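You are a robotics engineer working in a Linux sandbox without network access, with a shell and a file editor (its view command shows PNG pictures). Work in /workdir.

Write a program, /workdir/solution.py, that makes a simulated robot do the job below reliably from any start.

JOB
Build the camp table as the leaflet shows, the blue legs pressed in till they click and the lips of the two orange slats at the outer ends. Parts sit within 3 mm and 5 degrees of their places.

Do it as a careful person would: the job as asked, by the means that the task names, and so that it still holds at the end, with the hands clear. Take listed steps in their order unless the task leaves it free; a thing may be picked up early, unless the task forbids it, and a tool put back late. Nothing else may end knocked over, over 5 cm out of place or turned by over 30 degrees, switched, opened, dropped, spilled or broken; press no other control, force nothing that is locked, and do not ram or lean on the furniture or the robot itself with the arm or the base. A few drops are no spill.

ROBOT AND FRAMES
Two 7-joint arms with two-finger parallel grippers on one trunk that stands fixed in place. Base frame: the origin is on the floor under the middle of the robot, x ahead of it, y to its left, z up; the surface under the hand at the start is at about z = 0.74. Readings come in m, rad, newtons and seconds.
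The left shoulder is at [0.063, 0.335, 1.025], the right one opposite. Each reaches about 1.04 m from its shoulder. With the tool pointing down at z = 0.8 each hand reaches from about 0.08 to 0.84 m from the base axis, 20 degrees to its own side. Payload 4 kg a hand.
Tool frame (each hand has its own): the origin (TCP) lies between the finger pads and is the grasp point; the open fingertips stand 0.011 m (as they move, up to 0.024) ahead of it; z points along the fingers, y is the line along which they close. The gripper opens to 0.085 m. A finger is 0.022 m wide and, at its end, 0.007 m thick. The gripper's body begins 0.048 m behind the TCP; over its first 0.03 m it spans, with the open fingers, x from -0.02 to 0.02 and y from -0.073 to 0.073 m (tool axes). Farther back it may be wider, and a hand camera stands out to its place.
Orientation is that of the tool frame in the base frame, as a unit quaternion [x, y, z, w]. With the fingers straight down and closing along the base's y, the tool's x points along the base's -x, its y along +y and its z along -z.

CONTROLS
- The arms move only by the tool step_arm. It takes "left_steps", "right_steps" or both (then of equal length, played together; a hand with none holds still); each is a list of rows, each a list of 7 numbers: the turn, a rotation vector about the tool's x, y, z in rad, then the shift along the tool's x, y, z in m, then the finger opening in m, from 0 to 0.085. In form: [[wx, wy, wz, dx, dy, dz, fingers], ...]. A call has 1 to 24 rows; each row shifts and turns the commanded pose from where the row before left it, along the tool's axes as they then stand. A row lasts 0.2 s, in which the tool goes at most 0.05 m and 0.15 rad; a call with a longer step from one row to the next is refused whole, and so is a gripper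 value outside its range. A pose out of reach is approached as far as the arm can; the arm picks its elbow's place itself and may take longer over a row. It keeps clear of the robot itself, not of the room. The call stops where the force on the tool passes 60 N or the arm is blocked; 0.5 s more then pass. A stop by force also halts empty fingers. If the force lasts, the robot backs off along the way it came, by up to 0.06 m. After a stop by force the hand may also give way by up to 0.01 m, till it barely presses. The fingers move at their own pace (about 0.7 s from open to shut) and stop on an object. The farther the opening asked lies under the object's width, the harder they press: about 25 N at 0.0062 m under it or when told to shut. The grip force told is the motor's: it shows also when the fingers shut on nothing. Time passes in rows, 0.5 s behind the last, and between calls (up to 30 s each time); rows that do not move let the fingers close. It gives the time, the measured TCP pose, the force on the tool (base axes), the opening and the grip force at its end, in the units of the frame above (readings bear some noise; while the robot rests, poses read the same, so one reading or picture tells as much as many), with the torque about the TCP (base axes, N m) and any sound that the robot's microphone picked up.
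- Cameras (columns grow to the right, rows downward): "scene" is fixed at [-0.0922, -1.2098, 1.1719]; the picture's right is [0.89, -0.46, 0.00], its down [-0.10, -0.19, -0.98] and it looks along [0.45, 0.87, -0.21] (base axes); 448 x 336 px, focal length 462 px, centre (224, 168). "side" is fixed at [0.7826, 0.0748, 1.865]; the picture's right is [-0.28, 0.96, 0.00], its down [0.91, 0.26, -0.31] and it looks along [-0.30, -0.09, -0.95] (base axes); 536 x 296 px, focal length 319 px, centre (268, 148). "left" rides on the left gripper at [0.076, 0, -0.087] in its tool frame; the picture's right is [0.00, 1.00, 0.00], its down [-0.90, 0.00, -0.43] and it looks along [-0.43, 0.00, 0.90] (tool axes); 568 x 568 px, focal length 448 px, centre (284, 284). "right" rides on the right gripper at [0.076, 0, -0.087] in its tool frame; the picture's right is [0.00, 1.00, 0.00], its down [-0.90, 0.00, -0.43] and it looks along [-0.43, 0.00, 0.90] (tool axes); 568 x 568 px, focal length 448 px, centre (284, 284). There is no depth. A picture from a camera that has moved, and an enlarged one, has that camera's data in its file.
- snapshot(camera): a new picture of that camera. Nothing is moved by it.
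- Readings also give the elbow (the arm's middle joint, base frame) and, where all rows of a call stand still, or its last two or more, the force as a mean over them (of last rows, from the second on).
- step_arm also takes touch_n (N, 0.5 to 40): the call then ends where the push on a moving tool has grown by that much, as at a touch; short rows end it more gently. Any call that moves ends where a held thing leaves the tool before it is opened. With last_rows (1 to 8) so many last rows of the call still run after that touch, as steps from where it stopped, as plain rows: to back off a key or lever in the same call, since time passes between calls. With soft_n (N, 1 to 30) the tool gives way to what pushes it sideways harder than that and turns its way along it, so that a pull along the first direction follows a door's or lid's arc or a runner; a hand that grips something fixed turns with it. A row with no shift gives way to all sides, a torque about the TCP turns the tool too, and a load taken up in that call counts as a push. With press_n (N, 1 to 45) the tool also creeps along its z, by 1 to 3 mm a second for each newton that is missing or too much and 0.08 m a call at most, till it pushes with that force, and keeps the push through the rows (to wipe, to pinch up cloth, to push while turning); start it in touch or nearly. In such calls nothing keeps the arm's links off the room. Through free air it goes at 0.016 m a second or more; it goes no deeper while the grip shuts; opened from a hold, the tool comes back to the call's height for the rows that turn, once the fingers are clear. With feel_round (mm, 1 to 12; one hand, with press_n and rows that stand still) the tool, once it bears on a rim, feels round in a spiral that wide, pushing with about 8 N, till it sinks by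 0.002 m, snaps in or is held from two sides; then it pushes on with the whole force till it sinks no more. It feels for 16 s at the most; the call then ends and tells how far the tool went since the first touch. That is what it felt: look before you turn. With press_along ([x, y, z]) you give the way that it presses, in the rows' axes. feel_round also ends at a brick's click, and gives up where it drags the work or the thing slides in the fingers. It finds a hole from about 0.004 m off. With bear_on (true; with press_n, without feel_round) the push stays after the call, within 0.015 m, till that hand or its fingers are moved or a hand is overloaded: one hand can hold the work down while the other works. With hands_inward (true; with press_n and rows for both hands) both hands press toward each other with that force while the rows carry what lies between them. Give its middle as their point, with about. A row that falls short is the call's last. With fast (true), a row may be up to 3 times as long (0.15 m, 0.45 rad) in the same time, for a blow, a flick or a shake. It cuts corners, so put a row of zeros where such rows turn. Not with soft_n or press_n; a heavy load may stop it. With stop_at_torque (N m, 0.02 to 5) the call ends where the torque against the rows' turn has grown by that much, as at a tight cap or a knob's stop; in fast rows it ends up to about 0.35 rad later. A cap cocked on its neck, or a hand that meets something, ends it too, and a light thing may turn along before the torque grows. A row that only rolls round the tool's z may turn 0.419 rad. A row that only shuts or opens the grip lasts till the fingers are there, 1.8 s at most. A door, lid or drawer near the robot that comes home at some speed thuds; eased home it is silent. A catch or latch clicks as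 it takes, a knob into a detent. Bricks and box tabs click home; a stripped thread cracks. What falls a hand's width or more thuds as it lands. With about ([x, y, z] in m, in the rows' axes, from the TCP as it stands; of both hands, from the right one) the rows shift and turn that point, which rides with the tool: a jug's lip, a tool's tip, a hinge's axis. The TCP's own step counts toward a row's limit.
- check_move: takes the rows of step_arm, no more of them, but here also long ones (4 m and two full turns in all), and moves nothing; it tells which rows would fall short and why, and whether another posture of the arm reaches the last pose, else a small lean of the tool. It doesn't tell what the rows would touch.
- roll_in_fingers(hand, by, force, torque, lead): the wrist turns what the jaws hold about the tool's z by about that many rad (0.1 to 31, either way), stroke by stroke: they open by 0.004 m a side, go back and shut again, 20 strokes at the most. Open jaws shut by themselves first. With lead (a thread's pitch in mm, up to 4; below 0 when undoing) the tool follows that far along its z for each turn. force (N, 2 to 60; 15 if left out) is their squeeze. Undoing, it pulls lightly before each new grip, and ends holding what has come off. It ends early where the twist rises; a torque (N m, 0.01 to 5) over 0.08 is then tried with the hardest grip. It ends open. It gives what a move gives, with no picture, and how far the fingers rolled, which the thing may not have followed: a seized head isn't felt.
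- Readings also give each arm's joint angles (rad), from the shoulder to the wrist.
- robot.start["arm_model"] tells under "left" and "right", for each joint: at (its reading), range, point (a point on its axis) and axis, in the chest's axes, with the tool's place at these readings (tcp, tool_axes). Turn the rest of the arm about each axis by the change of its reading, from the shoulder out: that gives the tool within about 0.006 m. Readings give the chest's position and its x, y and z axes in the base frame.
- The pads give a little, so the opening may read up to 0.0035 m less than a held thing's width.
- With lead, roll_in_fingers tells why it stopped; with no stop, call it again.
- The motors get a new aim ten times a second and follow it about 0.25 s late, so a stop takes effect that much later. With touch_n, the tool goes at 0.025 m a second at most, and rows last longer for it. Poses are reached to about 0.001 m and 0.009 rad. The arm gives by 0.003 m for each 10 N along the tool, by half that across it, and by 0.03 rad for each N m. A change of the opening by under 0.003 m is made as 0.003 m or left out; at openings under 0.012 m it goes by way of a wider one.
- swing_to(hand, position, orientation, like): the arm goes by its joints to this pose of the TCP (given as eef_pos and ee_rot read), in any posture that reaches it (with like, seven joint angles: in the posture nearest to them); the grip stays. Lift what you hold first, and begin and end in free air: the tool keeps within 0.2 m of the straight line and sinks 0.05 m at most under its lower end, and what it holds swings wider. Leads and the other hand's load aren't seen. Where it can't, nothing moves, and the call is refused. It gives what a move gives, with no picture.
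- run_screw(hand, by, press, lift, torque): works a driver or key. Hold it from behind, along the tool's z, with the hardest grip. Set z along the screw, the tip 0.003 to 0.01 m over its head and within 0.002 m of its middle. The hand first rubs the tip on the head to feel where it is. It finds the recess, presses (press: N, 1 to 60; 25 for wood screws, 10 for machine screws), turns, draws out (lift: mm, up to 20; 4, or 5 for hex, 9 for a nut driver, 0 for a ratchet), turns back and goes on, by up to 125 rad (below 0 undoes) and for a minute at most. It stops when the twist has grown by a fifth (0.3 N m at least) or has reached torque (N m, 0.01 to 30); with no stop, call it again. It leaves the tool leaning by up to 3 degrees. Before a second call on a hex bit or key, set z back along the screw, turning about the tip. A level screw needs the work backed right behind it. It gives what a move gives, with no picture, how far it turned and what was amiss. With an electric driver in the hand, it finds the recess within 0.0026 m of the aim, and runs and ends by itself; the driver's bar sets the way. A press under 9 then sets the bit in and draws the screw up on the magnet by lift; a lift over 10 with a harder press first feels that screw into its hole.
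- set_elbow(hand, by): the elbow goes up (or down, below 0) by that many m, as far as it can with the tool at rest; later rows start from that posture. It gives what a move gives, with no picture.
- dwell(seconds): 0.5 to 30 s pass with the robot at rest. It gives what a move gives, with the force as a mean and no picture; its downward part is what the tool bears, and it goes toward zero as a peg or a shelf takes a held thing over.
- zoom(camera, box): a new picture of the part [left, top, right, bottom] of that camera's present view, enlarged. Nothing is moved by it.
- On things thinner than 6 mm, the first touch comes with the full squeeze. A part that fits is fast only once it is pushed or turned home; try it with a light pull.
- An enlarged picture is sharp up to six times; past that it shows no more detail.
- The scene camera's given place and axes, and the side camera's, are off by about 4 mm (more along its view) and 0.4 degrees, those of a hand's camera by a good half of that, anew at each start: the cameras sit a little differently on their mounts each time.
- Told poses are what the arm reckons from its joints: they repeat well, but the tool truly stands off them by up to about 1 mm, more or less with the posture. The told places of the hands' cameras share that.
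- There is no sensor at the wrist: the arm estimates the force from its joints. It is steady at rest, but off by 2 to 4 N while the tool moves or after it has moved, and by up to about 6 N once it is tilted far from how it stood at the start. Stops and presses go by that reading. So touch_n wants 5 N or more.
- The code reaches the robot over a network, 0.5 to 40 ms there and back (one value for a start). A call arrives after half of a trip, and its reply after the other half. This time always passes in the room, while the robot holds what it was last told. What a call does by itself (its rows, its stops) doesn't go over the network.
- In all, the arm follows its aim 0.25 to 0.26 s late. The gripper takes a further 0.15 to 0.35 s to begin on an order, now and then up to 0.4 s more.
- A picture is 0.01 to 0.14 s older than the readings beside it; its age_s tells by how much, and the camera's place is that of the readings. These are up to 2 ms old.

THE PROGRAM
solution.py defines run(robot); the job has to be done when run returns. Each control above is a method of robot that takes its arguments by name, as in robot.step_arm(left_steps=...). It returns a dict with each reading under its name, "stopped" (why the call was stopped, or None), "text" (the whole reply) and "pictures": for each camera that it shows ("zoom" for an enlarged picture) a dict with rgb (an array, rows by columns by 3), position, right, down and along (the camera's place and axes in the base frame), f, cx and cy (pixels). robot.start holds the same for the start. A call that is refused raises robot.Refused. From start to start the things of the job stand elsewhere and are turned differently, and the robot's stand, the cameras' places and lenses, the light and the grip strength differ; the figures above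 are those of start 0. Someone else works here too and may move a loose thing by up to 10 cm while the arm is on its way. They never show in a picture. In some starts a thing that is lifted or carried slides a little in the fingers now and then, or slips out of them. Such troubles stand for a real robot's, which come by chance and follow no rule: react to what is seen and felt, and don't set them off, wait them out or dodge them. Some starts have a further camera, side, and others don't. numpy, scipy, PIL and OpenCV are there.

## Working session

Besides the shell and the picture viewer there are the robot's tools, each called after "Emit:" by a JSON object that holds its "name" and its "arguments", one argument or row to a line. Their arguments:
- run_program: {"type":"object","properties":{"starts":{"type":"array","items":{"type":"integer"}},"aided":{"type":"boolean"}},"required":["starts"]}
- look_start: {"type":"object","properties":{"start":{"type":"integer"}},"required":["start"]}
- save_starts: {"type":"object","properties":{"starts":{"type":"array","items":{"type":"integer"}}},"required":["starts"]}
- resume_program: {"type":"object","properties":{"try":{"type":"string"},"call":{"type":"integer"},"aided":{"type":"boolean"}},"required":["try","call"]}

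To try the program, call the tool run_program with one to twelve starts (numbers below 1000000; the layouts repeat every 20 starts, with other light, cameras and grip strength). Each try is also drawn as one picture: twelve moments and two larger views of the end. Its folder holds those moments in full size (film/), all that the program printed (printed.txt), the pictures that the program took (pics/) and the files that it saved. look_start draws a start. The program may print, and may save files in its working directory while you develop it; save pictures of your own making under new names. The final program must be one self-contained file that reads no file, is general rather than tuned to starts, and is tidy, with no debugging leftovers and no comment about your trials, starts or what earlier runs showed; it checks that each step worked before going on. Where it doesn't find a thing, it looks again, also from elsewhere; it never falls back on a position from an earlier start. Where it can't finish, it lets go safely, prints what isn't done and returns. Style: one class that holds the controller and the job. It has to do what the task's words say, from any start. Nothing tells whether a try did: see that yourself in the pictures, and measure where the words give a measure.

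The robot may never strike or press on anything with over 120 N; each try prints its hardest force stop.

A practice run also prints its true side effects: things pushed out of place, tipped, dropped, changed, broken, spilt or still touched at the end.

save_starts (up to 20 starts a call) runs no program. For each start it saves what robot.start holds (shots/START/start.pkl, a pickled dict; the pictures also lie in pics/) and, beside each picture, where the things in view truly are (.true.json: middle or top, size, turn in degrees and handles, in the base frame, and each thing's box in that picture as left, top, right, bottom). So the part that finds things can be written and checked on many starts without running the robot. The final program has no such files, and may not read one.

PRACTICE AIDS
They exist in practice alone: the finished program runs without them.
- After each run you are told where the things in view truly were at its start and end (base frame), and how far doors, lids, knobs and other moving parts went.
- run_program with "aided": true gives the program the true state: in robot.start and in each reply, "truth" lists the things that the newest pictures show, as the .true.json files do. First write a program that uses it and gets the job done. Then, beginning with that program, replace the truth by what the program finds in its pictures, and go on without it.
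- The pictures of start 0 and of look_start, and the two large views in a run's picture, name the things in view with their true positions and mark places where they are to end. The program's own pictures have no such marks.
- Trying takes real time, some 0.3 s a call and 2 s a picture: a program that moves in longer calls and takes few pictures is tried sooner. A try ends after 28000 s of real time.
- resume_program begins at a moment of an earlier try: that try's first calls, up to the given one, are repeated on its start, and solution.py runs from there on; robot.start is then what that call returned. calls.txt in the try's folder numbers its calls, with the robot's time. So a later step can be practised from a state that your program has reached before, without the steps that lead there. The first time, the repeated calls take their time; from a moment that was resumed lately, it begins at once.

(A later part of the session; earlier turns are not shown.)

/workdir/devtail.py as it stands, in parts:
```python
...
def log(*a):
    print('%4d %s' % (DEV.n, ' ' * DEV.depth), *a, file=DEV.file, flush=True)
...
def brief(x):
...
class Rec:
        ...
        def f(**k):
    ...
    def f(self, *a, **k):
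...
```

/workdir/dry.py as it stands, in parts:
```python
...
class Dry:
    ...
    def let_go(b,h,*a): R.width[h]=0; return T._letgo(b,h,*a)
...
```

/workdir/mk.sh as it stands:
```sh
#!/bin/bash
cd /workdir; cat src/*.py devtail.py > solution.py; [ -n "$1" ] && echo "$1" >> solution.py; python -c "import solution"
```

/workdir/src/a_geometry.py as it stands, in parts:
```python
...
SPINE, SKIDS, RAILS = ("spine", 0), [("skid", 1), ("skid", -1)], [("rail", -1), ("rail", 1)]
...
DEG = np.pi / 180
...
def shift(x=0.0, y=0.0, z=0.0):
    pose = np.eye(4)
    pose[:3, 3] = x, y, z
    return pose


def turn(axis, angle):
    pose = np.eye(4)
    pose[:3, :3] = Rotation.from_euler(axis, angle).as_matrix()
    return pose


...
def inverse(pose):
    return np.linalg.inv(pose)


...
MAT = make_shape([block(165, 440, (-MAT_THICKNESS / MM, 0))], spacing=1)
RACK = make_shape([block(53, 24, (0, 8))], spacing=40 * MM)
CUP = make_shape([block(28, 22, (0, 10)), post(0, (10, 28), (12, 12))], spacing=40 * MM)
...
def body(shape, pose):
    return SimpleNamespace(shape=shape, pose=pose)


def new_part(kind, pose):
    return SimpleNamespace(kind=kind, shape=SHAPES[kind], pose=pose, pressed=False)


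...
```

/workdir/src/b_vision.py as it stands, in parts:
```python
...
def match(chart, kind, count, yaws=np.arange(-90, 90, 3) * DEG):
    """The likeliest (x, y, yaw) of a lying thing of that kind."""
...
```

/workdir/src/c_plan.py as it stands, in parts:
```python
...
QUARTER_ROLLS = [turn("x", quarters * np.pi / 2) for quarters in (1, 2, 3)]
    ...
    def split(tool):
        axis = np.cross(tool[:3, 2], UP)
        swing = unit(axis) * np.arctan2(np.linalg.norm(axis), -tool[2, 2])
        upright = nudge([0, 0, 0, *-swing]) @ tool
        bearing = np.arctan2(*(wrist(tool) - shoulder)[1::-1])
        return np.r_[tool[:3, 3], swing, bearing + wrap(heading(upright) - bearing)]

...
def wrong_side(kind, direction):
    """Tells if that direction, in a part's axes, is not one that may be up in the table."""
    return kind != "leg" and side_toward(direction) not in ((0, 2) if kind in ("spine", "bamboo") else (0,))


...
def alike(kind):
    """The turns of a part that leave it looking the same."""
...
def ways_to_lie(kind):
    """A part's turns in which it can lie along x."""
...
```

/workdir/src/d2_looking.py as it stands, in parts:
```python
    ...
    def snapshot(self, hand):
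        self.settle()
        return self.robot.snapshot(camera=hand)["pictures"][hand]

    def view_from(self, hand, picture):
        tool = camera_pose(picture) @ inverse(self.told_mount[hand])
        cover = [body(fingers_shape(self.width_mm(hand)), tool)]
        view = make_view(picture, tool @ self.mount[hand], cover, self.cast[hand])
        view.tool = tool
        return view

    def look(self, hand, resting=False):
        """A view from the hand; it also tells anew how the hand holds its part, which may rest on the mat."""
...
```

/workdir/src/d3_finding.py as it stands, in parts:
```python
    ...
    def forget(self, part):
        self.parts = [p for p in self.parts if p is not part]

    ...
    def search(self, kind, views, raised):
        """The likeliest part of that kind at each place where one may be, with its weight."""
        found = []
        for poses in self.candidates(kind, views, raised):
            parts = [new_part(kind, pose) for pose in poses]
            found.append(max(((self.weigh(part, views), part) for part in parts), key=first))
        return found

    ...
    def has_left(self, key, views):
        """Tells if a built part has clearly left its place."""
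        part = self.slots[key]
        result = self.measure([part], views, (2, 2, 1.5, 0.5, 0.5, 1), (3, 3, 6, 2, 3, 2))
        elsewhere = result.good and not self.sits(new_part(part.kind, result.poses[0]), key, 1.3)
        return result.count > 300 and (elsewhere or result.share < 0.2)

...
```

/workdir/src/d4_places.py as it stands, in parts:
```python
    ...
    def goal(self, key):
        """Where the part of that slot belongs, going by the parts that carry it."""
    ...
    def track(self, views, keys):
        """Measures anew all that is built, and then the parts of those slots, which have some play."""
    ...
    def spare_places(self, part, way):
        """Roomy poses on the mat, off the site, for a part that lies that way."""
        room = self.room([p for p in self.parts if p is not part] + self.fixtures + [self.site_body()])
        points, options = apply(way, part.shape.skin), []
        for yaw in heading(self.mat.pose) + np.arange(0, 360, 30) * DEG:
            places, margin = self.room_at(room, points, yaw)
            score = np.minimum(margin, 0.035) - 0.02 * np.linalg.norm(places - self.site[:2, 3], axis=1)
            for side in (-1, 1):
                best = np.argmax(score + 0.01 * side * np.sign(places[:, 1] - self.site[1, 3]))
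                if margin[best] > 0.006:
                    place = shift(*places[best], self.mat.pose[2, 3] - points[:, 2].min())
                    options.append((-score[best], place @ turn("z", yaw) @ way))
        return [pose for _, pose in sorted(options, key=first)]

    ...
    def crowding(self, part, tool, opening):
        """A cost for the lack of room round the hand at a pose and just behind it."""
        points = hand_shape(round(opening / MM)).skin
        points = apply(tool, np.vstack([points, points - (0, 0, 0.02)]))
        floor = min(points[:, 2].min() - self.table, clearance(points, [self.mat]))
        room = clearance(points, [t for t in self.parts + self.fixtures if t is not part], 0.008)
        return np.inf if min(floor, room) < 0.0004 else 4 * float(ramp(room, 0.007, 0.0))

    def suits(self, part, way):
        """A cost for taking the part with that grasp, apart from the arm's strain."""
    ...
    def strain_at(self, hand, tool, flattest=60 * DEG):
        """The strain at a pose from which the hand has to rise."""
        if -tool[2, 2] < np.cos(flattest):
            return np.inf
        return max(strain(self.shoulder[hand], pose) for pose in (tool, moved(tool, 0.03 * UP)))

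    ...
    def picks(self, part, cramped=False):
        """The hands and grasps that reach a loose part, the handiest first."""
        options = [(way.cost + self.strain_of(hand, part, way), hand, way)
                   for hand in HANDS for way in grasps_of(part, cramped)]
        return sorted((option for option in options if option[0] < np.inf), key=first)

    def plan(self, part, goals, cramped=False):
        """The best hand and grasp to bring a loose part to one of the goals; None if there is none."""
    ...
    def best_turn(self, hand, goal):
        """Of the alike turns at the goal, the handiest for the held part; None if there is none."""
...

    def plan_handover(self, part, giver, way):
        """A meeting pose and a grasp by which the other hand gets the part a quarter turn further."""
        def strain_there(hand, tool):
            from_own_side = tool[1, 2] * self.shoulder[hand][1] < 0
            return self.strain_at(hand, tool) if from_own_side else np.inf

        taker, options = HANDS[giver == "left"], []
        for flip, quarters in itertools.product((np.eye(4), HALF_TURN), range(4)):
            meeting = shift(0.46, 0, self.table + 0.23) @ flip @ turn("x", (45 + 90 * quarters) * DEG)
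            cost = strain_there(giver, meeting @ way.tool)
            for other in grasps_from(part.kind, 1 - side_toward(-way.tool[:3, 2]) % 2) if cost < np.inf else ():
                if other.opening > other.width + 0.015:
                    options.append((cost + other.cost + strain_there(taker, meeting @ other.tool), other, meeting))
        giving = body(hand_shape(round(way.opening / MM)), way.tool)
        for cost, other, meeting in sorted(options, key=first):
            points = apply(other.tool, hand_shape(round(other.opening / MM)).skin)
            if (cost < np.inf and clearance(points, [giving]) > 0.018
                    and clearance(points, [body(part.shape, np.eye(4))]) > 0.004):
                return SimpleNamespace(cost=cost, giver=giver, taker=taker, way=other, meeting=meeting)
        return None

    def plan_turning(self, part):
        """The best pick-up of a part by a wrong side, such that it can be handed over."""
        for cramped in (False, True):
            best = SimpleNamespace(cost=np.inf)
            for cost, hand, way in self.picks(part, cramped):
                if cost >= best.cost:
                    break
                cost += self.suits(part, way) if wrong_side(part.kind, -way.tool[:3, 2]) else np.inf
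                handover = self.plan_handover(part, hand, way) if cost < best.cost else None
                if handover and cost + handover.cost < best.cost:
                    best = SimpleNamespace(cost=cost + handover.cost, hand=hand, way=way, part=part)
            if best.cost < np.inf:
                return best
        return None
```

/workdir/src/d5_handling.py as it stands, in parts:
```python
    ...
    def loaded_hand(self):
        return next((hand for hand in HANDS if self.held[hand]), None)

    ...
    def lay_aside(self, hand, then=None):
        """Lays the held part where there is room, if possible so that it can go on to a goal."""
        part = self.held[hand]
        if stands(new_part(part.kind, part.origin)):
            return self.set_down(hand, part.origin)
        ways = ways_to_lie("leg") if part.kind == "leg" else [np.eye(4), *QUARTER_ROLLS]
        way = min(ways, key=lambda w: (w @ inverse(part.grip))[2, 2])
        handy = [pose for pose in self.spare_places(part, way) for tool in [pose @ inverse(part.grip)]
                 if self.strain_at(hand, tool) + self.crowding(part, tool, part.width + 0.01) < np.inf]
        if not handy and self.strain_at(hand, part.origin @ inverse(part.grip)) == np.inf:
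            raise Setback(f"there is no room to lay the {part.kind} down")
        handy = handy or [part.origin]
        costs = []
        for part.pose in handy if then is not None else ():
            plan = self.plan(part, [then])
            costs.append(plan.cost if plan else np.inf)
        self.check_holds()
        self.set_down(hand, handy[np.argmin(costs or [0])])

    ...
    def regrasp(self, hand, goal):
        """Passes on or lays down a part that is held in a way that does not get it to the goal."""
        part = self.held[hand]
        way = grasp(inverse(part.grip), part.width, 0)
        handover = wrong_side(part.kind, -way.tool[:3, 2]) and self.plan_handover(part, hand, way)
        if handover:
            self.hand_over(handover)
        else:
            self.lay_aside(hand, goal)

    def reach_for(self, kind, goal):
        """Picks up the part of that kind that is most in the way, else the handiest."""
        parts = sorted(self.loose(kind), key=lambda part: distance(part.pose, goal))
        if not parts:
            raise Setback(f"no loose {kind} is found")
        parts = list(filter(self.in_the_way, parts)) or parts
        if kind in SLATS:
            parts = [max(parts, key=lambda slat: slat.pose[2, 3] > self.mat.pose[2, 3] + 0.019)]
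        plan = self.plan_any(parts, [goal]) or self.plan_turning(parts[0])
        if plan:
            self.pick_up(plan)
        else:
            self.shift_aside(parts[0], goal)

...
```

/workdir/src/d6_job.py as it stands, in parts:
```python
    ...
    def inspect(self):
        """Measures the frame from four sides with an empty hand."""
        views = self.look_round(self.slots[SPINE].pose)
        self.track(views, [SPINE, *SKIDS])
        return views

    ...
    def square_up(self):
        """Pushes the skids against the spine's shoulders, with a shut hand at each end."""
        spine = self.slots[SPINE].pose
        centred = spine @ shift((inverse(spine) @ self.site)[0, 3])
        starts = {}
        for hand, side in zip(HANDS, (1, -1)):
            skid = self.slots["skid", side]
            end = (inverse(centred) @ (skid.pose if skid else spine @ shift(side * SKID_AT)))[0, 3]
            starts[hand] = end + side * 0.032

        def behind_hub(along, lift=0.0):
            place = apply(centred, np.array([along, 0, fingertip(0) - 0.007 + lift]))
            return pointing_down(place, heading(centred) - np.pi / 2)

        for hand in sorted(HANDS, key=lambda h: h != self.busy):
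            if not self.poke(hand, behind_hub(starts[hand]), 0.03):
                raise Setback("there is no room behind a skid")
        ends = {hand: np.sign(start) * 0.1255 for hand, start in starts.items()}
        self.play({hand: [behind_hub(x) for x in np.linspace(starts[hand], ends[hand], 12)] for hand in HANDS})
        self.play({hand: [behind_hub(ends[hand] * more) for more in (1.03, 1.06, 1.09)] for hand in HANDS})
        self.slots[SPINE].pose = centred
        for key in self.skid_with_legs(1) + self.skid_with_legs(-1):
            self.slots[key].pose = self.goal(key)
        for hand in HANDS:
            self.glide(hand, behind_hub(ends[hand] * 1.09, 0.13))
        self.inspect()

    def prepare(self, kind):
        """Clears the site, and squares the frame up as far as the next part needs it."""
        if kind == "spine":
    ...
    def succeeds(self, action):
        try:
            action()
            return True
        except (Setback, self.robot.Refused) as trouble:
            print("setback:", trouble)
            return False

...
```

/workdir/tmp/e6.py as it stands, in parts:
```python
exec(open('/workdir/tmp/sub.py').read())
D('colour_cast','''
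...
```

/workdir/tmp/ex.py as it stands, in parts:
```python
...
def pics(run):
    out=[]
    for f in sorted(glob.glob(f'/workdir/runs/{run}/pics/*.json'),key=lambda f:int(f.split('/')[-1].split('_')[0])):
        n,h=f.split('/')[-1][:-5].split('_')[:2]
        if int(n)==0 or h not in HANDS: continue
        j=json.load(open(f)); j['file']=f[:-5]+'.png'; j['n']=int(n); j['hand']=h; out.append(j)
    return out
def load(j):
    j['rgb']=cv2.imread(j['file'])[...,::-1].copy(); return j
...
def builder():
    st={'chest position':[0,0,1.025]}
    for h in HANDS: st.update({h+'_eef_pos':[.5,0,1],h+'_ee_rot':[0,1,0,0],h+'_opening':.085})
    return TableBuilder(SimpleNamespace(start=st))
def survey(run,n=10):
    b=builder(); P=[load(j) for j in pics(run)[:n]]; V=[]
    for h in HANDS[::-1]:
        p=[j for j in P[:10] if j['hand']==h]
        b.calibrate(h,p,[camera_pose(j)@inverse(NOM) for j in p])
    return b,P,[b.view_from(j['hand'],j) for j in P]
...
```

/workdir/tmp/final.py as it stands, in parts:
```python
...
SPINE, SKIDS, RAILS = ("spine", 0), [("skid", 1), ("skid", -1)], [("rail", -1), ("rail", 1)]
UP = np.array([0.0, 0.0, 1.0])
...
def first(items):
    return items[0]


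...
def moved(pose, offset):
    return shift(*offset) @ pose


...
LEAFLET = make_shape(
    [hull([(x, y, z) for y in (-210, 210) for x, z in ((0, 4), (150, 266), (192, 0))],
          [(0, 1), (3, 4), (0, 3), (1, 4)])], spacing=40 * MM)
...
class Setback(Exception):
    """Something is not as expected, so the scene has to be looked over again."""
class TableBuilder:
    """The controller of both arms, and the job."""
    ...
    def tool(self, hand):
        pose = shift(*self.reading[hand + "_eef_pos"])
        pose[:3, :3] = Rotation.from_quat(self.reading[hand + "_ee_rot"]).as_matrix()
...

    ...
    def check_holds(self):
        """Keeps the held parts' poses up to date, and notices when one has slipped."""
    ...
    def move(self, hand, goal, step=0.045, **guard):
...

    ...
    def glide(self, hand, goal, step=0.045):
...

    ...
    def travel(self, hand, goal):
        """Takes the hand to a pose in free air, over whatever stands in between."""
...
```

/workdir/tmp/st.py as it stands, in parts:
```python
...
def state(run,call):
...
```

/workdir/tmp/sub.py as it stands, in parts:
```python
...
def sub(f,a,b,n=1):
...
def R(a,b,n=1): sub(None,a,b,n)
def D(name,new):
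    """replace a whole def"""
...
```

View /workdir/tmp/a.png

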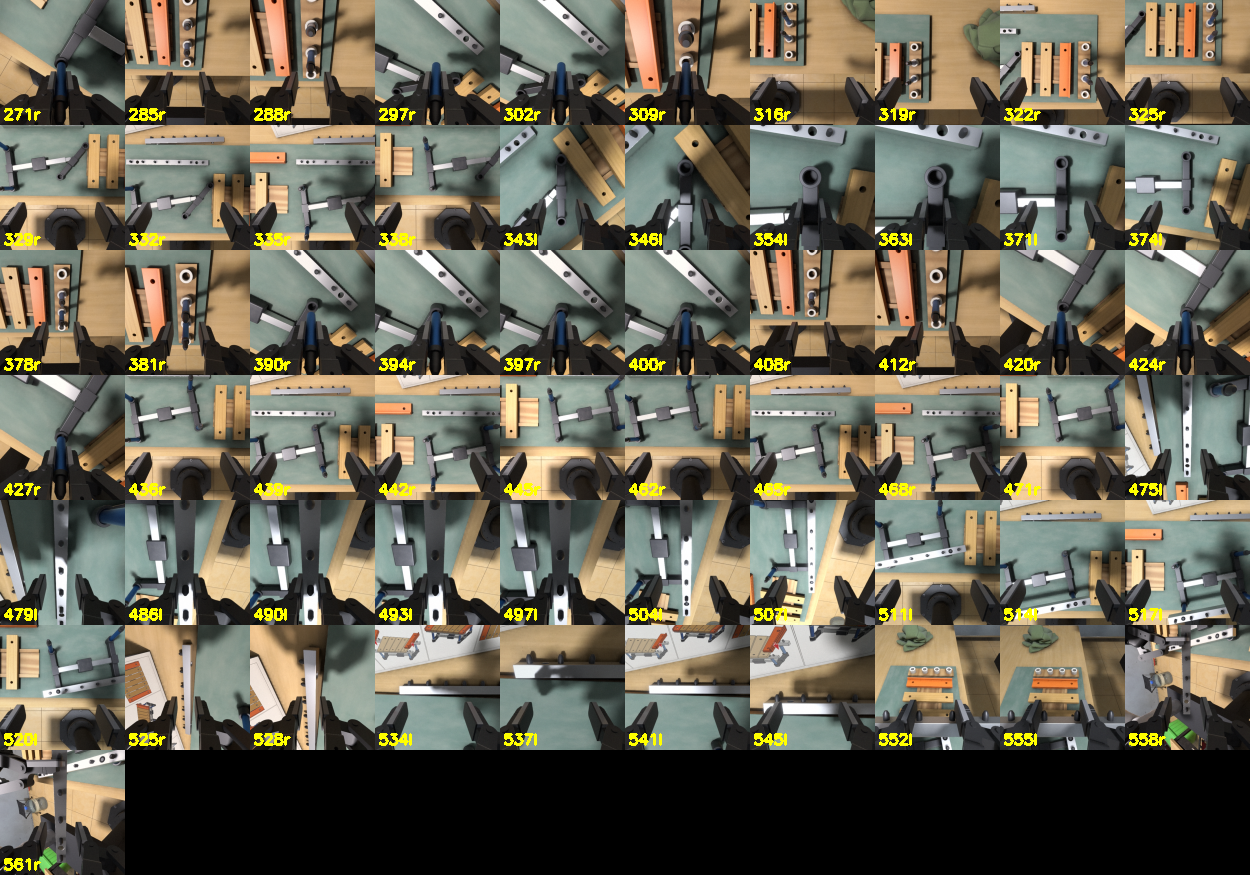

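```bash
cd /workdir && cp solution.py old/solution_034_clean.py && ./mk.sh && echo built
```

```text
built
```

Emit:
{"name": "run_program", "arguments": {
  "starts": [223]
}}

```text
start 223: the program ran to its end; ended at 883 s after 724 calls; force stops 0; side effects: none; picture: runs/035_start223/film.png
truly, at the start (base frame, m): table spine middle [0.534, 0.044, 0.767], turned 35.0 degrees; black table skid middle [0.823, 0.437, 0.761], turned -101.0 degrees; pegged table rail middle [0.695, 0.099, 0.77], turned -91.0 degrees; black table skid middle [0.83, -0.196, 0.76], turned -120.0 degrees; pegged table rail middle [0.787, 0.038, 0.749], turned 91.0 degrees; bamboo slat middle [0.565, 0.506, 0.769], turned -91.0 degrees; bamboo slat middle [0.564, 0.438, 0.769], turned -91.0 degrees; bamboo slat middle [0.563, 0.37, 0.769], turned -91.0 degrees; bamboo slat middle [0.558, -0.08, 0.769], turned -91.0 degrees; bamboo slat middle [0.557, -0.148, 0.769], turned -91.0 degrees; orange edge slat middle [0.563, 0.302, 0.773], turned -91.0 degrees; orange edge slat middle [0.556, -0.216, 0.773], turned -91.0 degrees; blue table leg middle [0.47, -0.288, 0.813], turned -91.0 degrees; blue table leg middle [0.525, -0.289, 0.813], turned -91.0 degrees; blue table leg middle [0.58, -0.289, 0.813], turned -91.0 degrees; blue table leg middle [0.635, -0.29, 0.813], turned -91.0 degrees
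truly, at the end (base frame, m): table spine middle [0.535, 0.111, 0.767], turned 91.0 degrees; black table skid middle [0.534, 0.216, 0.767], turned 91.0 degrees; pegged table rail middle [0.466, 0.109, 0.854], turned -89.0 degrees; black table skid middle [0.537, 0.005, 0.767], turned -89.0 degrees; pegged table rail middle [0.606, 0.112, 0.854], turned 91.0 degrees; bamboo slat middle [0.538, 0.026, 0.863], turned -89.0 degrees; bamboo slat middle [0.534, 0.195, 0.863], turned -89.0 degrees; bamboo slat middle [0.535, 0.152, 0.863], turned -89.0 degrees; bamboo slat middle [0.535, 0.11, 0.863], turned -89.0 degrees; bamboo slat middle [0.536, 0.068, 0.863], turned -89.0 degrees; orange edge slat middle [0.533, 0.236, 0.868], turned 91.0 degrees; orange edge slat middle [0.538, -0.016, 0.868], turned -89.0 degrees; blue table leg middle [0.604, 0.217, 0.808], turned -60.0 degrees; blue table leg middle [0.607, 0.006, 0.808], turned -61.0 degrees; blue table leg middle [0.467, 0.004, 0.808], turned -60.0 degrees; blue table leg middle [0.464, 0.215, 0.808], turned -30.0 degrees
setback: the orange does not sit in its place
the table is built
```

```bash
cd /workdir && cat > solution.py <<'E'
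import numpy as np
from scipy.spatial.transform import Rotation
def run(robot):
    r = robot.start
    for h in ("left", "right"):
        print(h, np.round(r[h + "_eef_pos"], 4), Rotation.from_quat(r[h + "_ee_rot"]).as_matrix().round(2).tolist(), r[h + "_contact_force"], r[h + "_opening"], r[h + "_joint angles"])
    print(r.get("stopped"))
    for c in ("scene", "left", "right"):
        robot.snapshot(camera=c)
E
grep -E 'SETBACK|END|square_up|hand_over|shift_aside|lay_aside' runs/035_start223/log.txt | cut -c1-160
```

```text
 347    hand_over plan(over 1.2 way[42.0 0.0 17.6|180.0 0.0 180.0]38) 
 631    SETBACK the orange does not sit in its place
 724  END t=515
```

Emit:
{"name": "resume_program", "arguments": {
  "try": "034_start223",
  "call": 167
}}

```text
start 223: the program ran to its end; ended at 257 s after 3 calls; force stops 0; side effects: none; picture: runs/036_start223/film.png
truly, at the start (base frame, m): table spine middle [0.534, 0.044, 0.767], turned 35.0 degrees; black table skid middle [0.823, 0.437, 0.761], turned -101.0 degrees; pegged table rail middle [0.695, 0.099, 0.77], turned -91.0 degrees; black table skid middle [0.83, -0.196, 0.76], turned -120.0 degrees; pegged table rail middle [0.787, 0.038, 0.749], turned 91.0 degrees; bamboo slat middle [0.565, 0.506, 0.769], turned -91.0 degrees; bamboo slat middle [0.564, 0.438, 0.769], turned -91.0 degrees; bamboo slat middle [0.563, 0.37, 0.769], turned -91.0 degrees; bamboo slat middle [0.558, -0.08, 0.769], turned -91.0 degrees; bamboo slat middle [0.557, -0.148, 0.769], turned -91.0 degrees; orange edge slat middle [0.563, 0.302, 0.773], turned -91.0 degrees; orange edge slat middle [0.556, -0.216, 0.773], turned -91.0 degrees; blue table leg middle [0.47, -0.288, 0.813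], turned -91.0 degrees; blue table leg middle [0.525, -0.289, 0.813], turned -91.0 degrees; blue table leg middle [0.58, -0.289, 0.813], turned -91.0 degrees; blue table leg middle [0.635, -0.29, 0.813], turned -91.0 degrees
truly, at the end (base frame, m): table spine middle [0.533, 0.131, 0.767], turned 91.0 degrees; black table skid middle [0.532, 0.236, 0.767], turned 91.0 degrees; pegged table rail middle [0.695, 0.099, 0.77], turned -91.0 degrees; black table skid middle [0.53, 0.004, 0.767], turned -90.0 degrees; pegged table rail middle [0.787, 0.038, 0.749], turned 91.0 degrees; bamboo slat middle [0.565, 0.506, 0.769], turned -91.0 degrees; bamboo slat middle [0.564, 0.438, 0.769], turned -91.0 degrees; bamboo slat middle [0.563, 0.37, 0.769], turned -91.0 degrees; bamboo slat middle [0.558, -0.08, 0.769], turned -91.0 degrees; bamboo slat middle [0.557, -0.148, 0.769], turned -91.0 degrees; orange edge slat middle [0.715, 0.381, 0.765], turned 180.0 degrees; orange edge slat middle [0.556, -0.216, 0.773], turned -91.0 degrees; blue table leg middle [0.47, -0.288, 0.813], turned -91.0 degrees; blue table leg middle [0.525, -0.289, 0.813], turned -91.0 degrees; blue table leg middle [0.58, -0.289, 0.813], turned -91.0 degrees; blue table leg middle [0.635, -0.29, 0.813], turned -91.0 degrees
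left [0.5265 0.2706 0.7846] [[1.0, 0.01, 0.0], [0.01, -1.0, 0.0], [0.0, -0.0, -1.0]] [1.4, 1.5, -0.1] 0.0 [-0.044, 0.738, -0.258, 1.756, 0.281, 0.681, -0.379]
right [ 0.5299 -0.0264  0.7839] [[1.0, 0.01, 0.0], [0.01, -1.0, -0.0], [-0.0, 0.0, -1.0]] [-0.3, -0.7, 0.8] 0.0 [0.442, 0.885, -0.237, 1.405, 0.237, 0.881, -0.735]
None
```

Emit:
{"name": "resume_program", "arguments": {
  "try": "034_start223",
  "call": 524
}}

```text
start 223: the program ran to its end; ended at 784 s after 3 calls; force stops 0; side effects: table rail is still touched; picture: runs/037_start223/film.png
truly, at the start (base frame, m): table spine middle [0.534, 0.044, 0.767], turned 35.0 degrees; black table skid middle [0.823, 0.437, 0.761], turned -101.0 degrees; pegged table rail middle [0.695, 0.099, 0.77], turned -91.0 degrees; black table skid middle [0.83, -0.196, 0.76], turned -120.0 degrees; pegged table rail middle [0.787, 0.038, 0.749], turned 91.0 degrees; bamboo slat middle [0.565, 0.506, 0.769], turned -91.0 degrees; bamboo slat middle [0.564, 0.438, 0.769], turned -91.0 degrees; bamboo slat middle [0.563, 0.37, 0.769], turned -91.0 degrees; bamboo slat middle [0.558, -0.08, 0.769], turned -91.0 degrees; bamboo slat middle [0.557, -0.148, 0.769], turned -91.0 degrees; orange edge slat middle [0.563, 0.302, 0.773], turned -91.0 degrees; orange edge slat middle [0.556, -0.216, 0.773], turned -91.0 degrees; blue table leg middle [0.47, -0.288, 0.813], turned -91.0 degrees; blue table leg middle [0.525, -0.289, 0.813], turned -91.0 degrees; blue table leg middle [0.58, -0.289, 0.813], turned -91.0 degrees; blue table leg middle [0.635, -0.29, 0.813], turned -91.0 degrees
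truly, at the end (base frame, m): table spine middle [0.553, 0.115, 0.767], turned 101.0 degrees; black table skid middle [0.533, 0.218, 0.767], turned 101.0 degrees; pegged table rail middle [0.485, 0.102, 0.854], turned -79.0 degrees; black table skid middle [0.573, 0.012, 0.767], turned -79.0 degrees; pegged table rail middle [0.461, -0.005, 0.974], turned 0.0 degrees; bamboo slat middle [0.565, 0.506, 0.769], turned -91.0 degrees; bamboo slat middle [0.564, 0.438, 0.769], turned -91.0 degrees; bamboo slat middle [0.564, 0.37, 0.769], turned -91.0 degrees; bamboo slat middle [0.559, -0.083, 0.769], turned -91.0 degrees; bamboo slat middle [0.557, -0.151, 0.769], turned -91.0 degrees; orange edge slat middle [0.715, 0.381, 0.765], turned 180.0 degrees; orange edge slat middle [0.555, -0.219, 0.773], turned -91.0 degrees; blue table leg middle [0.602, 0.232, 0.808], turned -78.0 degrees; blue table leg middle [0.504, -0.001, 0.808], turned -50.0 degrees; blue table leg middle [0.642, 0.025, 0.808], turned -50.0 degrees; blue table leg middle [0.464, 0.205, 0.808], turned -50.0 degrees
left [0.3605 0.5204 1.0206] [[0.96, 0.3, 0.0], [0.3, -0.96, 0.0], [0.0, 0.0, -1.0]] [0.1, -0.4, -0.2] 0.0703 [-0.298, 0.141, 0.312, 1.796, -0.047, 1.208, 0.325]
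right [ 0.4187 -0.0125  0.9815] [[1.0, 0.0, 0.01], [-0.0, -0.72, 0.69], [0.01, -0.69, -0.72]] [0.5, 0.2, -0.5] 0.0178 [0.159, 0.354, -0.154, 1.976, -0.991, 0.833, 0.407]
None
```

```bash
cd /workdir && cat > tmp/t.py <<'E'
import glob,re,numpy as np
from scipy.spatial.transform import Rotation
def P(l):
    m=re.search(r'\[([^\]|]*)\|([^\]]*)\]',l); p=np.eye(4); p[:3,3]=np.array(m.group(1).split(),float); p[:3,:3]=Rotation.from_euler('xyz',np.array(m.group(2).split(),float),degrees=True).as_matrix(); return p
out=[]
for d in sorted(glob.glob('/workdir/runs/0[123]*')):
    if int(d.split('/')[-1][:3])<18: continue
    try: L=open(d+'/log.txt').read().splitlines()
    except: continue
    for i,l in enumerate(L):
        if not re.match(r'\s*\d+\s+confirm (left|right) skid',l): continue
        sp=sk=None; bad=False
        for x in L[i+1:i+40]:
            if 'SETBACK' in x: bad=True
            if ' fill ' in x or 'SETBACK' in x: break
            if re.search(r' fit spine(\+\d)? v',x): sp=P(x)
            if ' fit skid v' in x: sk=P(x)
        if sp is None or sk is None: continue
        q=(np.linalg.inv(sp)@sk)[:3,3]
        sq=any('square_up' in x for x in L[i:i+400])
        out.append((round(abs(q[0])-105,1),round(q[1],1),d[-12:].replace('start','')+':'+l.split()[0],'BAD'*bad,'sq'*sq))
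A=np.array([o[:2] for o in out]); print(len(A),np.percentile(A[:,0],[0,50,90,95,99]).round(1),np.percentile(abs(A[:,1]),[50,90,99,100]).round(1))
for o in sorted(out,reverse=True):
    if o[0]>3 or abs(o[1])>1.5: print(*o,end='; ')
E
python tmp/t.py; grep -n '"spine"\|"skid"' -A4 src/a_geometry.py | sed -n 1,40p
```

```text
215 [-0.9  1.1  2.1  2.4  2.8] [0.3 0.6 1.1 1.4]
25.5 -1.4 023_126:129 BAD sq; 21.1 -1.1 031_177:114  sq; 19:SPINE, SKIDS, RAILS = ("spine", 0), [("skid", 1), ("skid", -1)], [("rail", -1), ("rail", 1)]
20-UP = np.array([0.0, 0.0, 1.0])
21-DEG = np.pi / 180
22-MM = 0.001
23-
--
38:STROKES = {"skid": (0.028, 0.013, 0.017), "leg": (0.026, 0.012, 0.014),
39-           "rail": (0.023, 0.013, 0.010), "slat": (0.018, 0.0102, 0.0)}
40-# How far off (mm) and askew (degrees) a part may look while it can only be in its place.
41:SLACK = {"spine": ((12, 12, 3.5), 6), "skid": ((4, 24, 3.5), 6), "leg": ((5, 5, 4.5), 4),
42-         "rail": ((5, 5, 3.5), 2.5), "slat": ((5, 5, 3.5), 3)}
43-
44-
45-# ---------------------------------------------------------------- poses
--
268:SHAPES = {"spine": spine_shape(), "skid": skid_shape(), "leg": leg_shape(), "rail": rail_shape(),
269-          "bamboo": slat_shape(lip=False), "orange": slat_shape(lip=True)}
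270-LEG_TOP = make_shape([post(0, (72, 97), (9, 7))], spacing=40 * MM)
271-MOUTHS = make_shape([hull(block(82, 12, 12).corners / MM)], [(-70, 12, 8.5), (70, 12, 8.5)], spacing=40 * MM)
272-LEAFLET = make_shape(
```

```bash
cd /workdir && grep -n "def spine_shape" -A22 src/a_geometry.py; grep -n "def grasps_from" -A32 src/c_plan.py; grep -n "def ways_to_lie" -A10 src/*.py | cut -d- -f3-; cat > tmp/s223.py <<'E'
from ex import *
def scene():
    b=builder(); b.table=.74
    b.mat=body(MAT,shift(.5993,.1007,.755)@turn('z',-.7*DEG)); b.site=shift(.535,.11,.767)@turn('z',89.3*DEG)
    A=lambda k,x,y,z,t:new_part(k,shift(x,y,z)@turn('z',t*DEG))
    sp=A('spine',.553,.115,.767,101); b.parts=[sp]; b.slots[SPINE]=sp
    for key in list(b.slots)[1:8]:
        p=new_part(key[0],b.goal(key)); b.parts.append(p); b.slots[key]=p
    for x,y in ((.565,.506),(.564,.438),(.564,.37),(.559,-.083),(.557,-.151)): b.parts.append(A('bamboo',x,y,.769,-1))
    b.parts+=[A('orange',.555,-.219,.769,-1),A('orange',.715,.381,.761,90)]
    for x,y in ((.565,.506),(.564,.438),(.564,.37),(.563,.302),(.559,-.083),(.557,-.151),(.555,-.219)): b.fixtures.append(body(RACK,shift(x,y,.755)))
    for x in (.47,.525,.58,.635): b.fixtures.append(body(CUP,shift(x,-.289,.755)))
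    rail=new_part('rail',shift(.787,.038,.749)@turn('z',91*DEG)@turn('x',90*DEG)); rail.origin=rail.pose; b.parts.append(rail)
    return b,rail
E
cd tmp; python - <<'E'
from s223 import *
b,rail=scene(); goal=b.goal(('rail',1)); print(goal[:3,3])
p=b.plan_turning(rail); h=b.plan_handover(rail,p.hand,p.way); print(p.hand,p.cost,h.taker,h.cost,h.way.tool.round(3).tolist())
rail.grip=inverse(h.way.tool); rail.width=h.way.width; b.held[h.taker]=rail
print('at goal',[b.strain_at(h.taker,goal@s@h.way.tool) for s in alike('rail')],b.best_turn(h.taker,goal))
print([(q[:2,3].round(2).tolist(),round(b.strain_at(h.taker,q@h.way.tool),1)) for q in b.spare_places(rail,np.eye(4))])
E
```

```text
179:def spine_shape():
180-    solids = [block(24.6, 21.6, 11.6)]
181-    for side in (-1, 1):
182-        solids += [block((side * 24.6, side * 94), 8.8, 8.8),
183-                   block((side * 94, side * 114.5), 6, 6)]
184-    return make_shape(solids)
185-
186-
187-def skid_shape():
188-    solids, rims, mouth = [block(14, 11, 12)], [], []
189-    for side in (-1, 1):
190-        solids += [block((side * 14, side * 62), 8.8, (-11.8, 9.8)),
191-                   post(side * 70, (-12, 12), (12, 12))]
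192-        rims.append((side * 70, 12, 8.5))
193-        square = [(x, side * 11, z) for x, z in ((-7.5, -7.5), (7.5, -7.5), (7.5, 7.5), (-7.5, 7.5))]
194-        mouth += [(square[i - 1], square[i]) for i in range(4)]
195-    return make_shape(solids, rims, mouth)
196-
197-
198-def leg_shape():
199-    return make_shape([post(0, (0, 74), (7, 7), "blue"), post(0, (74, 80), (7.5, 7.5)),
200-                       post(0, (80, 92), (5, 5)), post(0, (92, 97), (5, 2.8))])
201-
98:def grasps_from(kind, quarters, cramped=False):
99-    """The grasps of a long part from the side that is up after so many quarter turns."""
100-    frame, sideways = turn("x", quarters * np.pi / 2), quarters % 2
101-    leans = (0, -15, 15, -30, 30, 42) + (-42,) * cramped
102-    if kind == "spine":
103-        places = [(0, 24 if sideways else 44, 8, 0)] + [(x, 18, 7, 1.5) for x in (-60, -42, 42, 60)]
104-    elif kind == "skid":
105-        places = [(x, 22 if sideways else 18, 8, abs(x) / 40) for x in (-39, -32, 32, 39)]
106-    elif kind == "rail":
107-        places = [(x, 18, 6.5, (x / 50) ** 2) for x in range(-84, 85, 21) if x % 42 or not sideways]
108-    elif kind == "orange" and quarters == 3:
109-        places, frame = [(x, 21, -6, abs(x) / 40) for x in (-40, 0, 40)], shift(z=0.0045) @ frame
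110-    elif sideways:
111-        places = [(x, 12, 0, abs(x) / 40) for x in (-40, 0, 40)]
112-    else:
113-        places, leans = [(x, 38, 1, abs(x) / 20) for x in (-40, -20, 0, 20, 40)], (0, -12, 12)
114-    if not cramped:
115-        return bar_grasps(frame, places, leans)
116-    if kind not in SLATS:
117-        places += [(x, width, depth - less, cost + less / 2) for x, width, depth, cost in places for less in (9, 11.5)
118-                   if depth - less > -4]
119-    rolls = (0, -5, 5) if kind in SLATS and not sideways else (0, -5, 5, -11, 11)
120-    return bar_grasps(frame, places, leans, rolls, (20, 8, 4.5)) + peg_grasps(quarters) * (kind == "rail")
121-
122-
123-def peg_grasps(quarters):
124-    """Grasps of a rail by two of its pegs, which need no room beside its bar."""
125-    places = {0: [(0, 50, -11.5, 3)], 2: []}.get(quarters, [(21.5 + out, 50, 6, 3 + 0.7 * out) for out in (0, 1.5, 3)])
126-    across = turn("x", quarters * np.pi / 2) @ turn("z", np.pi / 2 if quarters == 1 else -np.pi / 2)
127-    return [way for x in (-63, -21, 21, 63)
128-            for way in bar_grasps(shift(x * MM) @ across, [(*p[:3], p[3] + abs(x) / 40) for p in places],
129-                                  (0, -8, 8, -15, 15, -22, 22), spares=(20,))]
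130-
src/c_plan.py:164:def ways_to_lie(kind):
    """A part's turns in which it can lie along x."""
    if kind == "leg":
        return [flip @ shift(-0.037) @ turn("y", np.pi / 2) for flip in (np.eye(4), HALF_TURN)]
    rolls = {"spine": (0, 1), "bamboo": (0, 1), "skid": (0, 1, 3)}.get(kind, (0, 1, 2, 3))
    flips = (np.eye(4), HALF_TURN) if kind == "orange" else (np.eye(4),)
    return [flip @ turn("x", roll * np.pi / 2) for roll in rolls for flip in flips]


def spanning(a, b):
    """The upright frame midway between two points, its x from a to b."""
[0.6217139  0.12835663 0.848     ]
right 13.168085721418896 left 0.2448977778071033 [[-1.0, 0.0, 0.0, 0.0], [0.0, 1.0, 0.0, 0.0], [0.0, 0.0, -1.0, 0.018], [0.0, 0.0, 0.0, 1.0]]
at goal [np.float64(0.2049114716473136), np.float64(0.42340705907064513)] [[1. 0. 0. 0.]
 [0. 1. 0. 0.]
 [0. 0. 1. 0.]
 [0. 0. 0. 1.]]
[([0.71, 0.11], np.float64(0.7)), ([0.71, 0.11], np.float64(0.8)), ([0.7, 0.11], np.float64(0.4)), ([0.7, 0.11], np.float64(0.5))]
```

```bash
cd /workdir && python - <<'E'
exec(open('/workdir/tmp/sub.py').read())
R('"skid": ((4, 24, 3.5), 6)','"skid": ((4, 17, 3.5), 6)')
R('''            self.glide(hand, behind_hub(ends[hand] * 1.09, 0.13))
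        self.inspect()
''','''            self.glide(hand, behind_hub(ends[hand] * 1.09, 0.13))
        views = self.inspect()
        if any(self.has_left(key, views) for key in filter(self.slots.get, SKIDS)):
            raise Setback("a skid has come off the spine")
''')
R('''        """Roomy poses on the mat, off the site, for a part that lies that way."""''',
  '''        """Roomy poses all along the mat, off the site, for a part that lies that way; the best first."""''')
R('''            for side in (-1, 1):
                best = np.argmax(score + 0.01 * side * np.sign(places[:, 1] - self.site[1, 3]))
                if margin[best] > 0.006:
''','''            bands = np.floor((places[:, 1] - self.site[1, 3]) / 0.12)
            for band in np.unique(bands):
                best = np.argmax(score + (bands == band))
                if margin[best] > 0.006:
''')
R('''    def plan_handover(self, part, giver, way):
        """A meeting pose and a grasp by which the other hand gets the part a quarter turn further."""
''','''    def plan_handover(self, part, giver, way, goal):
        """A meeting pose and a grasp by which the other hand gets the part a quarter turn nearer its goal."""
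''')
R('''                if other.opening > other.width + 0.015:
                    options.append((cost + other.cost + strain_there(taker, meeting @ other.tool), other, meeting))
''','''                if other.opening > other.width + 0.015:
                    onward = min(6, *(self.strain_at(taker, goal @ same @ other.tool) for same in alike(part.kind)))
                    more = other.cost + strain_there(taker, meeting @ other.tool) + onward
                    options.append((cost + more, other, meeting))
''')
R('def plan_turning(self, part):','def plan_turning(self, part, goal):')
R('self.plan_handover(part, hand, way) if cost','self.plan_handover(part, hand, way, goal) if cost')
R('and self.plan_handover(part, hand, way)\n','and self.plan_handover(part, hand, way, goal)\n')
R('self.plan_turning(parts[0])','self.plan_turning(parts[0], goal)')
R('''        ways = ways_to_lie("leg") if part.kind == "leg" else [np.eye(4), *QUARTER_ROLLS]
        way = min(ways, key=lambda w: (w @ inverse(part.grip))[2, 2])
        handy = [pose for pose in self.spare_places(part, way) for tool in [pose @ inverse(part.grip)]
                 if self.strain_at(hand, tool) + self.crowding(part, tool, part.width + 0.01) < np.inf]
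''','''        handy = [pose for pose in self.spare_places(part, lying_as_held(part)) for tool in [pose @ inverse(part.grip)]
                 if self.strain_at(hand, tool) + self.crowding(part, tool, part.width + 0.01) < np.inf][:30]
''')
R('''def spanning(a, b):''','''def lying_as_held(part):
    """The turn in which a held part lies along x with the hand over it."""
    ways = ways_to_lie("leg") if part.kind == "leg" else [np.eye(4), *QUARTER_ROLLS]
    return min(ways, key=lambda way: (way @ inverse(part.grip))[2, 2])


def spanning(a, b):''')
D('give_up','''    def lower_anyhow(self, hand):
        """Lowers the held part, level and over the mat on the hand's own side, till it rests on something."""
        part = self.held[hand]
        over = self.mat.pose @ shift(-0.02, 0.24 * np.sign(self.shoulder[hand][1]), 0.16)
        tools = [over @ turn("z", quarters * np.pi / 2) @ lying_as_held(part) @ inverse(part.grip)
                 for quarters in range(4)]
        self.succeeds(lambda: self.travel(hand, min(tools, key=lambda tool: self.strain_at(hand, tool))))
        if self.held[hand]:
            below = moved(self.aim[hand], (self.table - self.aim[hand][2, 3]) * UP)
            self.succeeds(lambda: self.move(hand, below, 0.02, touch_n=8))
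        if self.held[hand]:
            self.let_go(hand)

    def give_up(self):
        """Leaves nothing in the hands."""
        self.succeeds(self.withdraw)
        self.succeeds(self.empty_hands)
        while hand := self.loaded_hand():
            self.succeeds(lambda: self.lower_anyhow(hand))
''')
E
awk 'length>120' src/*.py; grep -n "def empty_hands" -A30 src/d6_job.py; grep -n "plan_turning\|plan_handover\|spare_places" dry.py
cd tmp; python - <<'E'
from s223 import *
import time
b,rail=scene(); goal=b.goal(('rail',1))
t=time.time(); p=b.plan_turning(rail,goal); print(p.hand,p.cost,time.time()-t)
for cost,hand,way in b.picks(rail,True):
    if hand=='left' and wrong_side('rail',-way.tool[:3,2]) and b.suits(rail,way)<np.inf:
        h=b.plan_handover(rail,hand,way,goal)
        if h: print('giver left',round(cost,1),round(h.cost,1),h.way.tool[:3,2:].round(3).tolist(),[round(b.strain_at(h.taker,goal@s@h.way.tool),1) for s in alike('rail')]); break
for x in (.042,-.042):
    tool=shift(x,0,.0176)@turn('y',np.pi); rail.grip=inverse(tool); rail.width=.018; b.held['right']=rail
    print('turn',b.best_turn('right',goal) is not None)
    t=time.time(); S=b.spare_places(rail,lying_as_held(rail)); print(time.time()-t,[(q[:2,3].round(2).tolist(),float(round(b.strain_at('right',q@tool),1))) for q in S])
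    b.reading['right_opening']=.018; b.check_holds=lambda:None
    b.set_down=lambda h,p:print('set_down',p[:3,3],'then',(setattr(rail,'pose',p),b.plan(rail,[goal]))[1].hand)
    t=time.time(); b.lay_aside('right',goal); print(time.time()-t)
b,rail=scene()
V=[b2.view_from(j['hand'],load(j)) for b2 in [survey('034_start223')[0]] for j in pics('034_start223') if 203<=j['n']<=212]
for k in list(b.slots)[3:]:
    if b.slots[k]: b.forget(b.slots[k]); b.slots[k]=None
b.slots[SPINE].pose=shift(.533,.11,.767)@turn('z',91*DEG)
for k in SKIDS: b.slots[k].pose=b.goal(k)
print(b.succeeds(lambda:b.track(V,[SPINE,*SKIDS])),[b.has_left(k,V) for k in SKIDS])
E
```

```text
230:    def empty_hands(self):
231-        while hand := self.loaded_hand():
232-            self.lay_aside(hand)
233-
234-    def lower_anyhow(self, hand):
235-        """Lowers the held part, level and over the mat on the hand's own side, till it rests on something."""
236-        part = self.held[hand]
237-        over = self.mat.pose @ shift(-0.02, 0.24 * np.sign(self.shoulder[hand][1]), 0.16)
238-        tools = [over @ turn("z", quarters * np.pi / 2) @ lying_as_held(part) @ inverse(part.grip)
239-                 for quarters in range(4)]
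240-        self.succeeds(lambda: self.travel(hand, min(tools, key=lambda tool: self.strain_at(hand, tool))))
241-        if self.held[hand]:
242-            below = moved(self.aim[hand], (self.table - self.aim[hand][2, 3]) * UP)
243-            self.succeeds(lambda: self.move(hand, below, 0.02, touch_n=8))
244-        if self.held[hand]:
245-            self.let_go(hand)
246-
247-    def give_up(self):
248-        """Leaves nothing in the hands."""
249-        self.succeeds(self.withdraw)
250-        self.succeeds(self.empty_hands)
251-        while hand := self.loaded_hand():
252-            self.succeeds(lambda: self.lower_anyhow(hand))
253-
254-    def succeeds(self, action):
255-        try:
256-            action()
257-            return True
258-        except (Setback, self.robot.Refused) as trouble:
259-            print("setback:", trouble)
260-            return False
right 13.372997193066208 2.978619337081909
turn False
2.0320751667022705 [([0.71, 0.11], inf), ([0.71, 0.11], inf), ([0.71, -0.01], inf), ([0.71, -0.01], 1.4), ([0.71, -0.13], 1.1), ([0.71, -0.13], 0.3), ([0.7, 0.11], inf), ([0.7, 0.11], inf), ([0.68, 0.23], inf), ([0.68, 0.23], inf), ([0.68, 0.35], inf), ([0.68, 0.35], inf)]
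set_down [ 0.708 -0.132  0.764] then right
2.2783586978912354
turn False
1.9079549312591553 [([0.71, 0.11], inf), ([0.71, 0.11], inf), ([0.71, -0.01], 1.6), ([0.71, -0.01], inf), ([0.71, -0.13], 0.4), ([0.71, -0.13], 0.9), ([0.7, 0.11], inf), ([0.7, 0.11], inf), ([0.68, 0.23], inf), ([0.68, 0.23], inf), ([0.68, 0.35], inf), ([0.68, 0.35], inf)]
set_down [ 0.708 -0.132  0.764] then right
1.9877452850341797
True [np.False_, np.True_]
```

```bash
cd /workdir && python - <<'E'
exec(open('/workdir/tmp/sub.py').read())
R('''        self.succeeds(lambda: self.travel(hand, min(tools, key=lambda tool: self.strain_at(hand, tool))))
''','''        cost, tool = min(((self.strain_at(hand, tool), tool) for tool in tools), key=first)
        if cost < np.inf:
            self.succeeds(lambda: self.travel(hand, tool))
''')
E
cd tmp; python - > h223.txt <<'E'
from st import *
b=state('035_start223',60)
L=lambda p:'np.array(%s)'%np.round(p,6).tolist()
names={id(LEAFLET):'LEAFLET',id(RACK):'RACK',id(CUP):'CUP'}
D=lambda d:'{%s}'%', '.join('%r: %s'%(k,L(np.array(v,float))) for k,v in d.items())
print('''
_build = TableBuilder.build
def build_(self):
    self.mat = body(MAT, %s); self.table = %r; self.site = %s
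    self.fixtures = [%s]
    self.mount, self.told_mount, self.cast = %s, %s, %s
    self.cast = {h: tuple(map(np.float32, c)) for h, c in self.cast.items()}
    A = lambda k, x, y, z, t: new_part(k, shift(x, y, z) @ turn('z', t * DEG))
    sp = A('spine', .553, .115, .767, 101); self.parts = [sp]; self.slots[SPINE] = sp
    for key in list(self.slots)[1:8]:
        p = new_part(key[0], self.goal(key)); self.parts.append(p); self.slots[key] = p
    for x, y in ((.565,.506),(.564,.438),(.564,.37),(.559,-.083),(.557,-.151)): self.parts.append(A('bamboo', x, y, .769, -1))
    self.parts += [A('orange', .555, -.219, .769, -1), A('orange', .715, .381, .761, -90)]
    rail = new_part('rail', shift(.787,.038,.749) @ turn('z', 91*DEG) @ turn('x', 90*DEG)); rail.origin = rail.pose
    rail.grip = inverse(shift(-.042, 0, .0176) @ turn('x', np.pi)); rail.width = .018; rail.pressed = False
    self.parts.append(rail); self.held['right'] = rail; self.opening['right'] = 0.0; self.busy = 'right'
    self.check_holds(); log(brief(rail)); self.look('right')
    if GIVE_UP:
        self.spare_places = lambda *a: []
        self.PATIENCE = 1
    _build(self)
TableBuilder.build = build_
''' % (L(b.mat.pose),float(b.table),L(b.site),', '.join('body(%s, %s)'%(names[id(f.shape)],L(f.pose)) for f in b.fixtures),D(b.mount),D(b.told_mount),D(b.cast)))
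E
cd ..; grep -m1 -E 'fit orange' runs/035_start223/log.txt | cut -c1-100; grep -E ' orange\[' runs/035_start223/log.txt | grep missing | head -1 | cut -c1-140; ./mk.sh "GIVE_UP = True
$(cat tmp/h223.txt)" && echo ok
```

```text
  34    sfit orange v10 [564.3 505.3 768.9|0.4 0.3 -0.6] d [-1.2  0.1 -0.1] 0.8 n571 s0.63 x0.73 
  34      orange[557.0 -215.8 768.8|-0.3 0.2 179.3] orange[561.6 301.7 770.4|-0.4 -0.2 179.2] bamboo[557.7 -147.9 768.8|0.3 -0.2 -0.7] bambo
ok
```

Emit:
{"name": "resume_program", "arguments": {
  "try": "034_start223",
  "call": 524
}}

```text
start 223: the program ran to its end; ended at 785 s after 2 calls; force stops 0; side effects: table rail is still touched; picture: runs/038_start223/film.png
truly, at the start (base frame, m): table spine middle [0.534, 0.044, 0.767], turned 35.0 degrees; black table skid middle [0.823, 0.437, 0.761], turned -101.0 degrees; pegged table rail middle [0.695, 0.099, 0.77], turned -91.0 degrees; black table skid middle [0.83, -0.196, 0.76], turned -120.0 degrees; pegged table rail middle [0.787, 0.038, 0.749], turned 91.0 degrees; bamboo slat middle [0.565, 0.506, 0.769], turned -91.0 degrees; bamboo slat middle [0.564, 0.438, 0.769], turned -91.0 degrees; bamboo slat middle [0.563, 0.37, 0.769], turned -91.0 degrees; bamboo slat middle [0.558, -0.08, 0.769], turned -91.0 degrees; bamboo slat middle [0.557, -0.148, 0.769], turned -91.0 degrees; orange edge slat middle [0.563, 0.302, 0.773], turned -91.0 degrees; orange edge slat middle [0.556, -0.216, 0.773], turned -91.0 degrees; blue table leg middle [0.47, -0.288, 0.813], turned -91.0 degrees; blue table leg middle [0.525, -0.289, 0.813], turned -91.0 degrees; blue table leg middle [0.58, -0.289, 0.813], turned -91.0 degrees; blue table leg middle [0.635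, -0.29, 0.813], turned -91.0 degrees
truly, at the end (base frame, m): table spine middle [0.553, 0.115, 0.767], turned 101.0 degrees; black table skid middle [0.533, 0.218, 0.767], turned 101.0 degrees; pegged table rail middle [0.485, 0.102, 0.854], turned -79.0 degrees; black table skid middle [0.573, 0.012, 0.767], turned -79.0 degrees; pegged table rail middle [0.461, -0.005, 0.974], turned 0.0 degrees; bamboo slat middle [0.565, 0.506, 0.769], turned -91.0 degrees; bamboo slat middle [0.564, 0.438, 0.769], turned -91.0 degrees; bamboo slat middle [0.564, 0.37, 0.769], turned -91.0 degrees; bamboo slat middle [0.559, -0.083, 0.769], turned -91.0 degrees; bamboo slat middle [0.557, -0.151, 0.769], turned -91.0 degrees; orange edge slat middle [0.715, 0.381, 0.765], turned 180.0 degrees; orange edge slat middle [0.555, -0.219, 0.773], turned -91.0 degrees; blue table leg middle [0.602, 0.232, 0.808], turned -78.0 degrees; blue table leg middle [0.504, -0.001, 0.808], turned -50.0 degrees; blue table leg middle [0.642, 0.025, 0.808], turned -50.0 degrees; blue table leg middle [0.464, 0.205, 0.808], turned -50.0 degrees
t):
  File "solution.py", line 2390, in run
    DEV.b = TableBuilder(Rec(robot)); DEV.b.build()
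                                      ~~~~~~~~~~~^^
  File "solution.py", line 2419, in build_
    self.check_holds(); log(brief(rail)); self.look('right')
                                          ~~~~~~~~~^^^^^^^^^
  File "solution.py", line 1228, in look
    view = self.view_from(hand, self.snapshot(hand))
  File "solution.py", line 1220, in view_from
    tool = camera_pose(picture) @ inverse(self.told_mount[hand])
                                          ~~~~~~~~~~~~~~~^^^^^^
KeyError: 'right'
```

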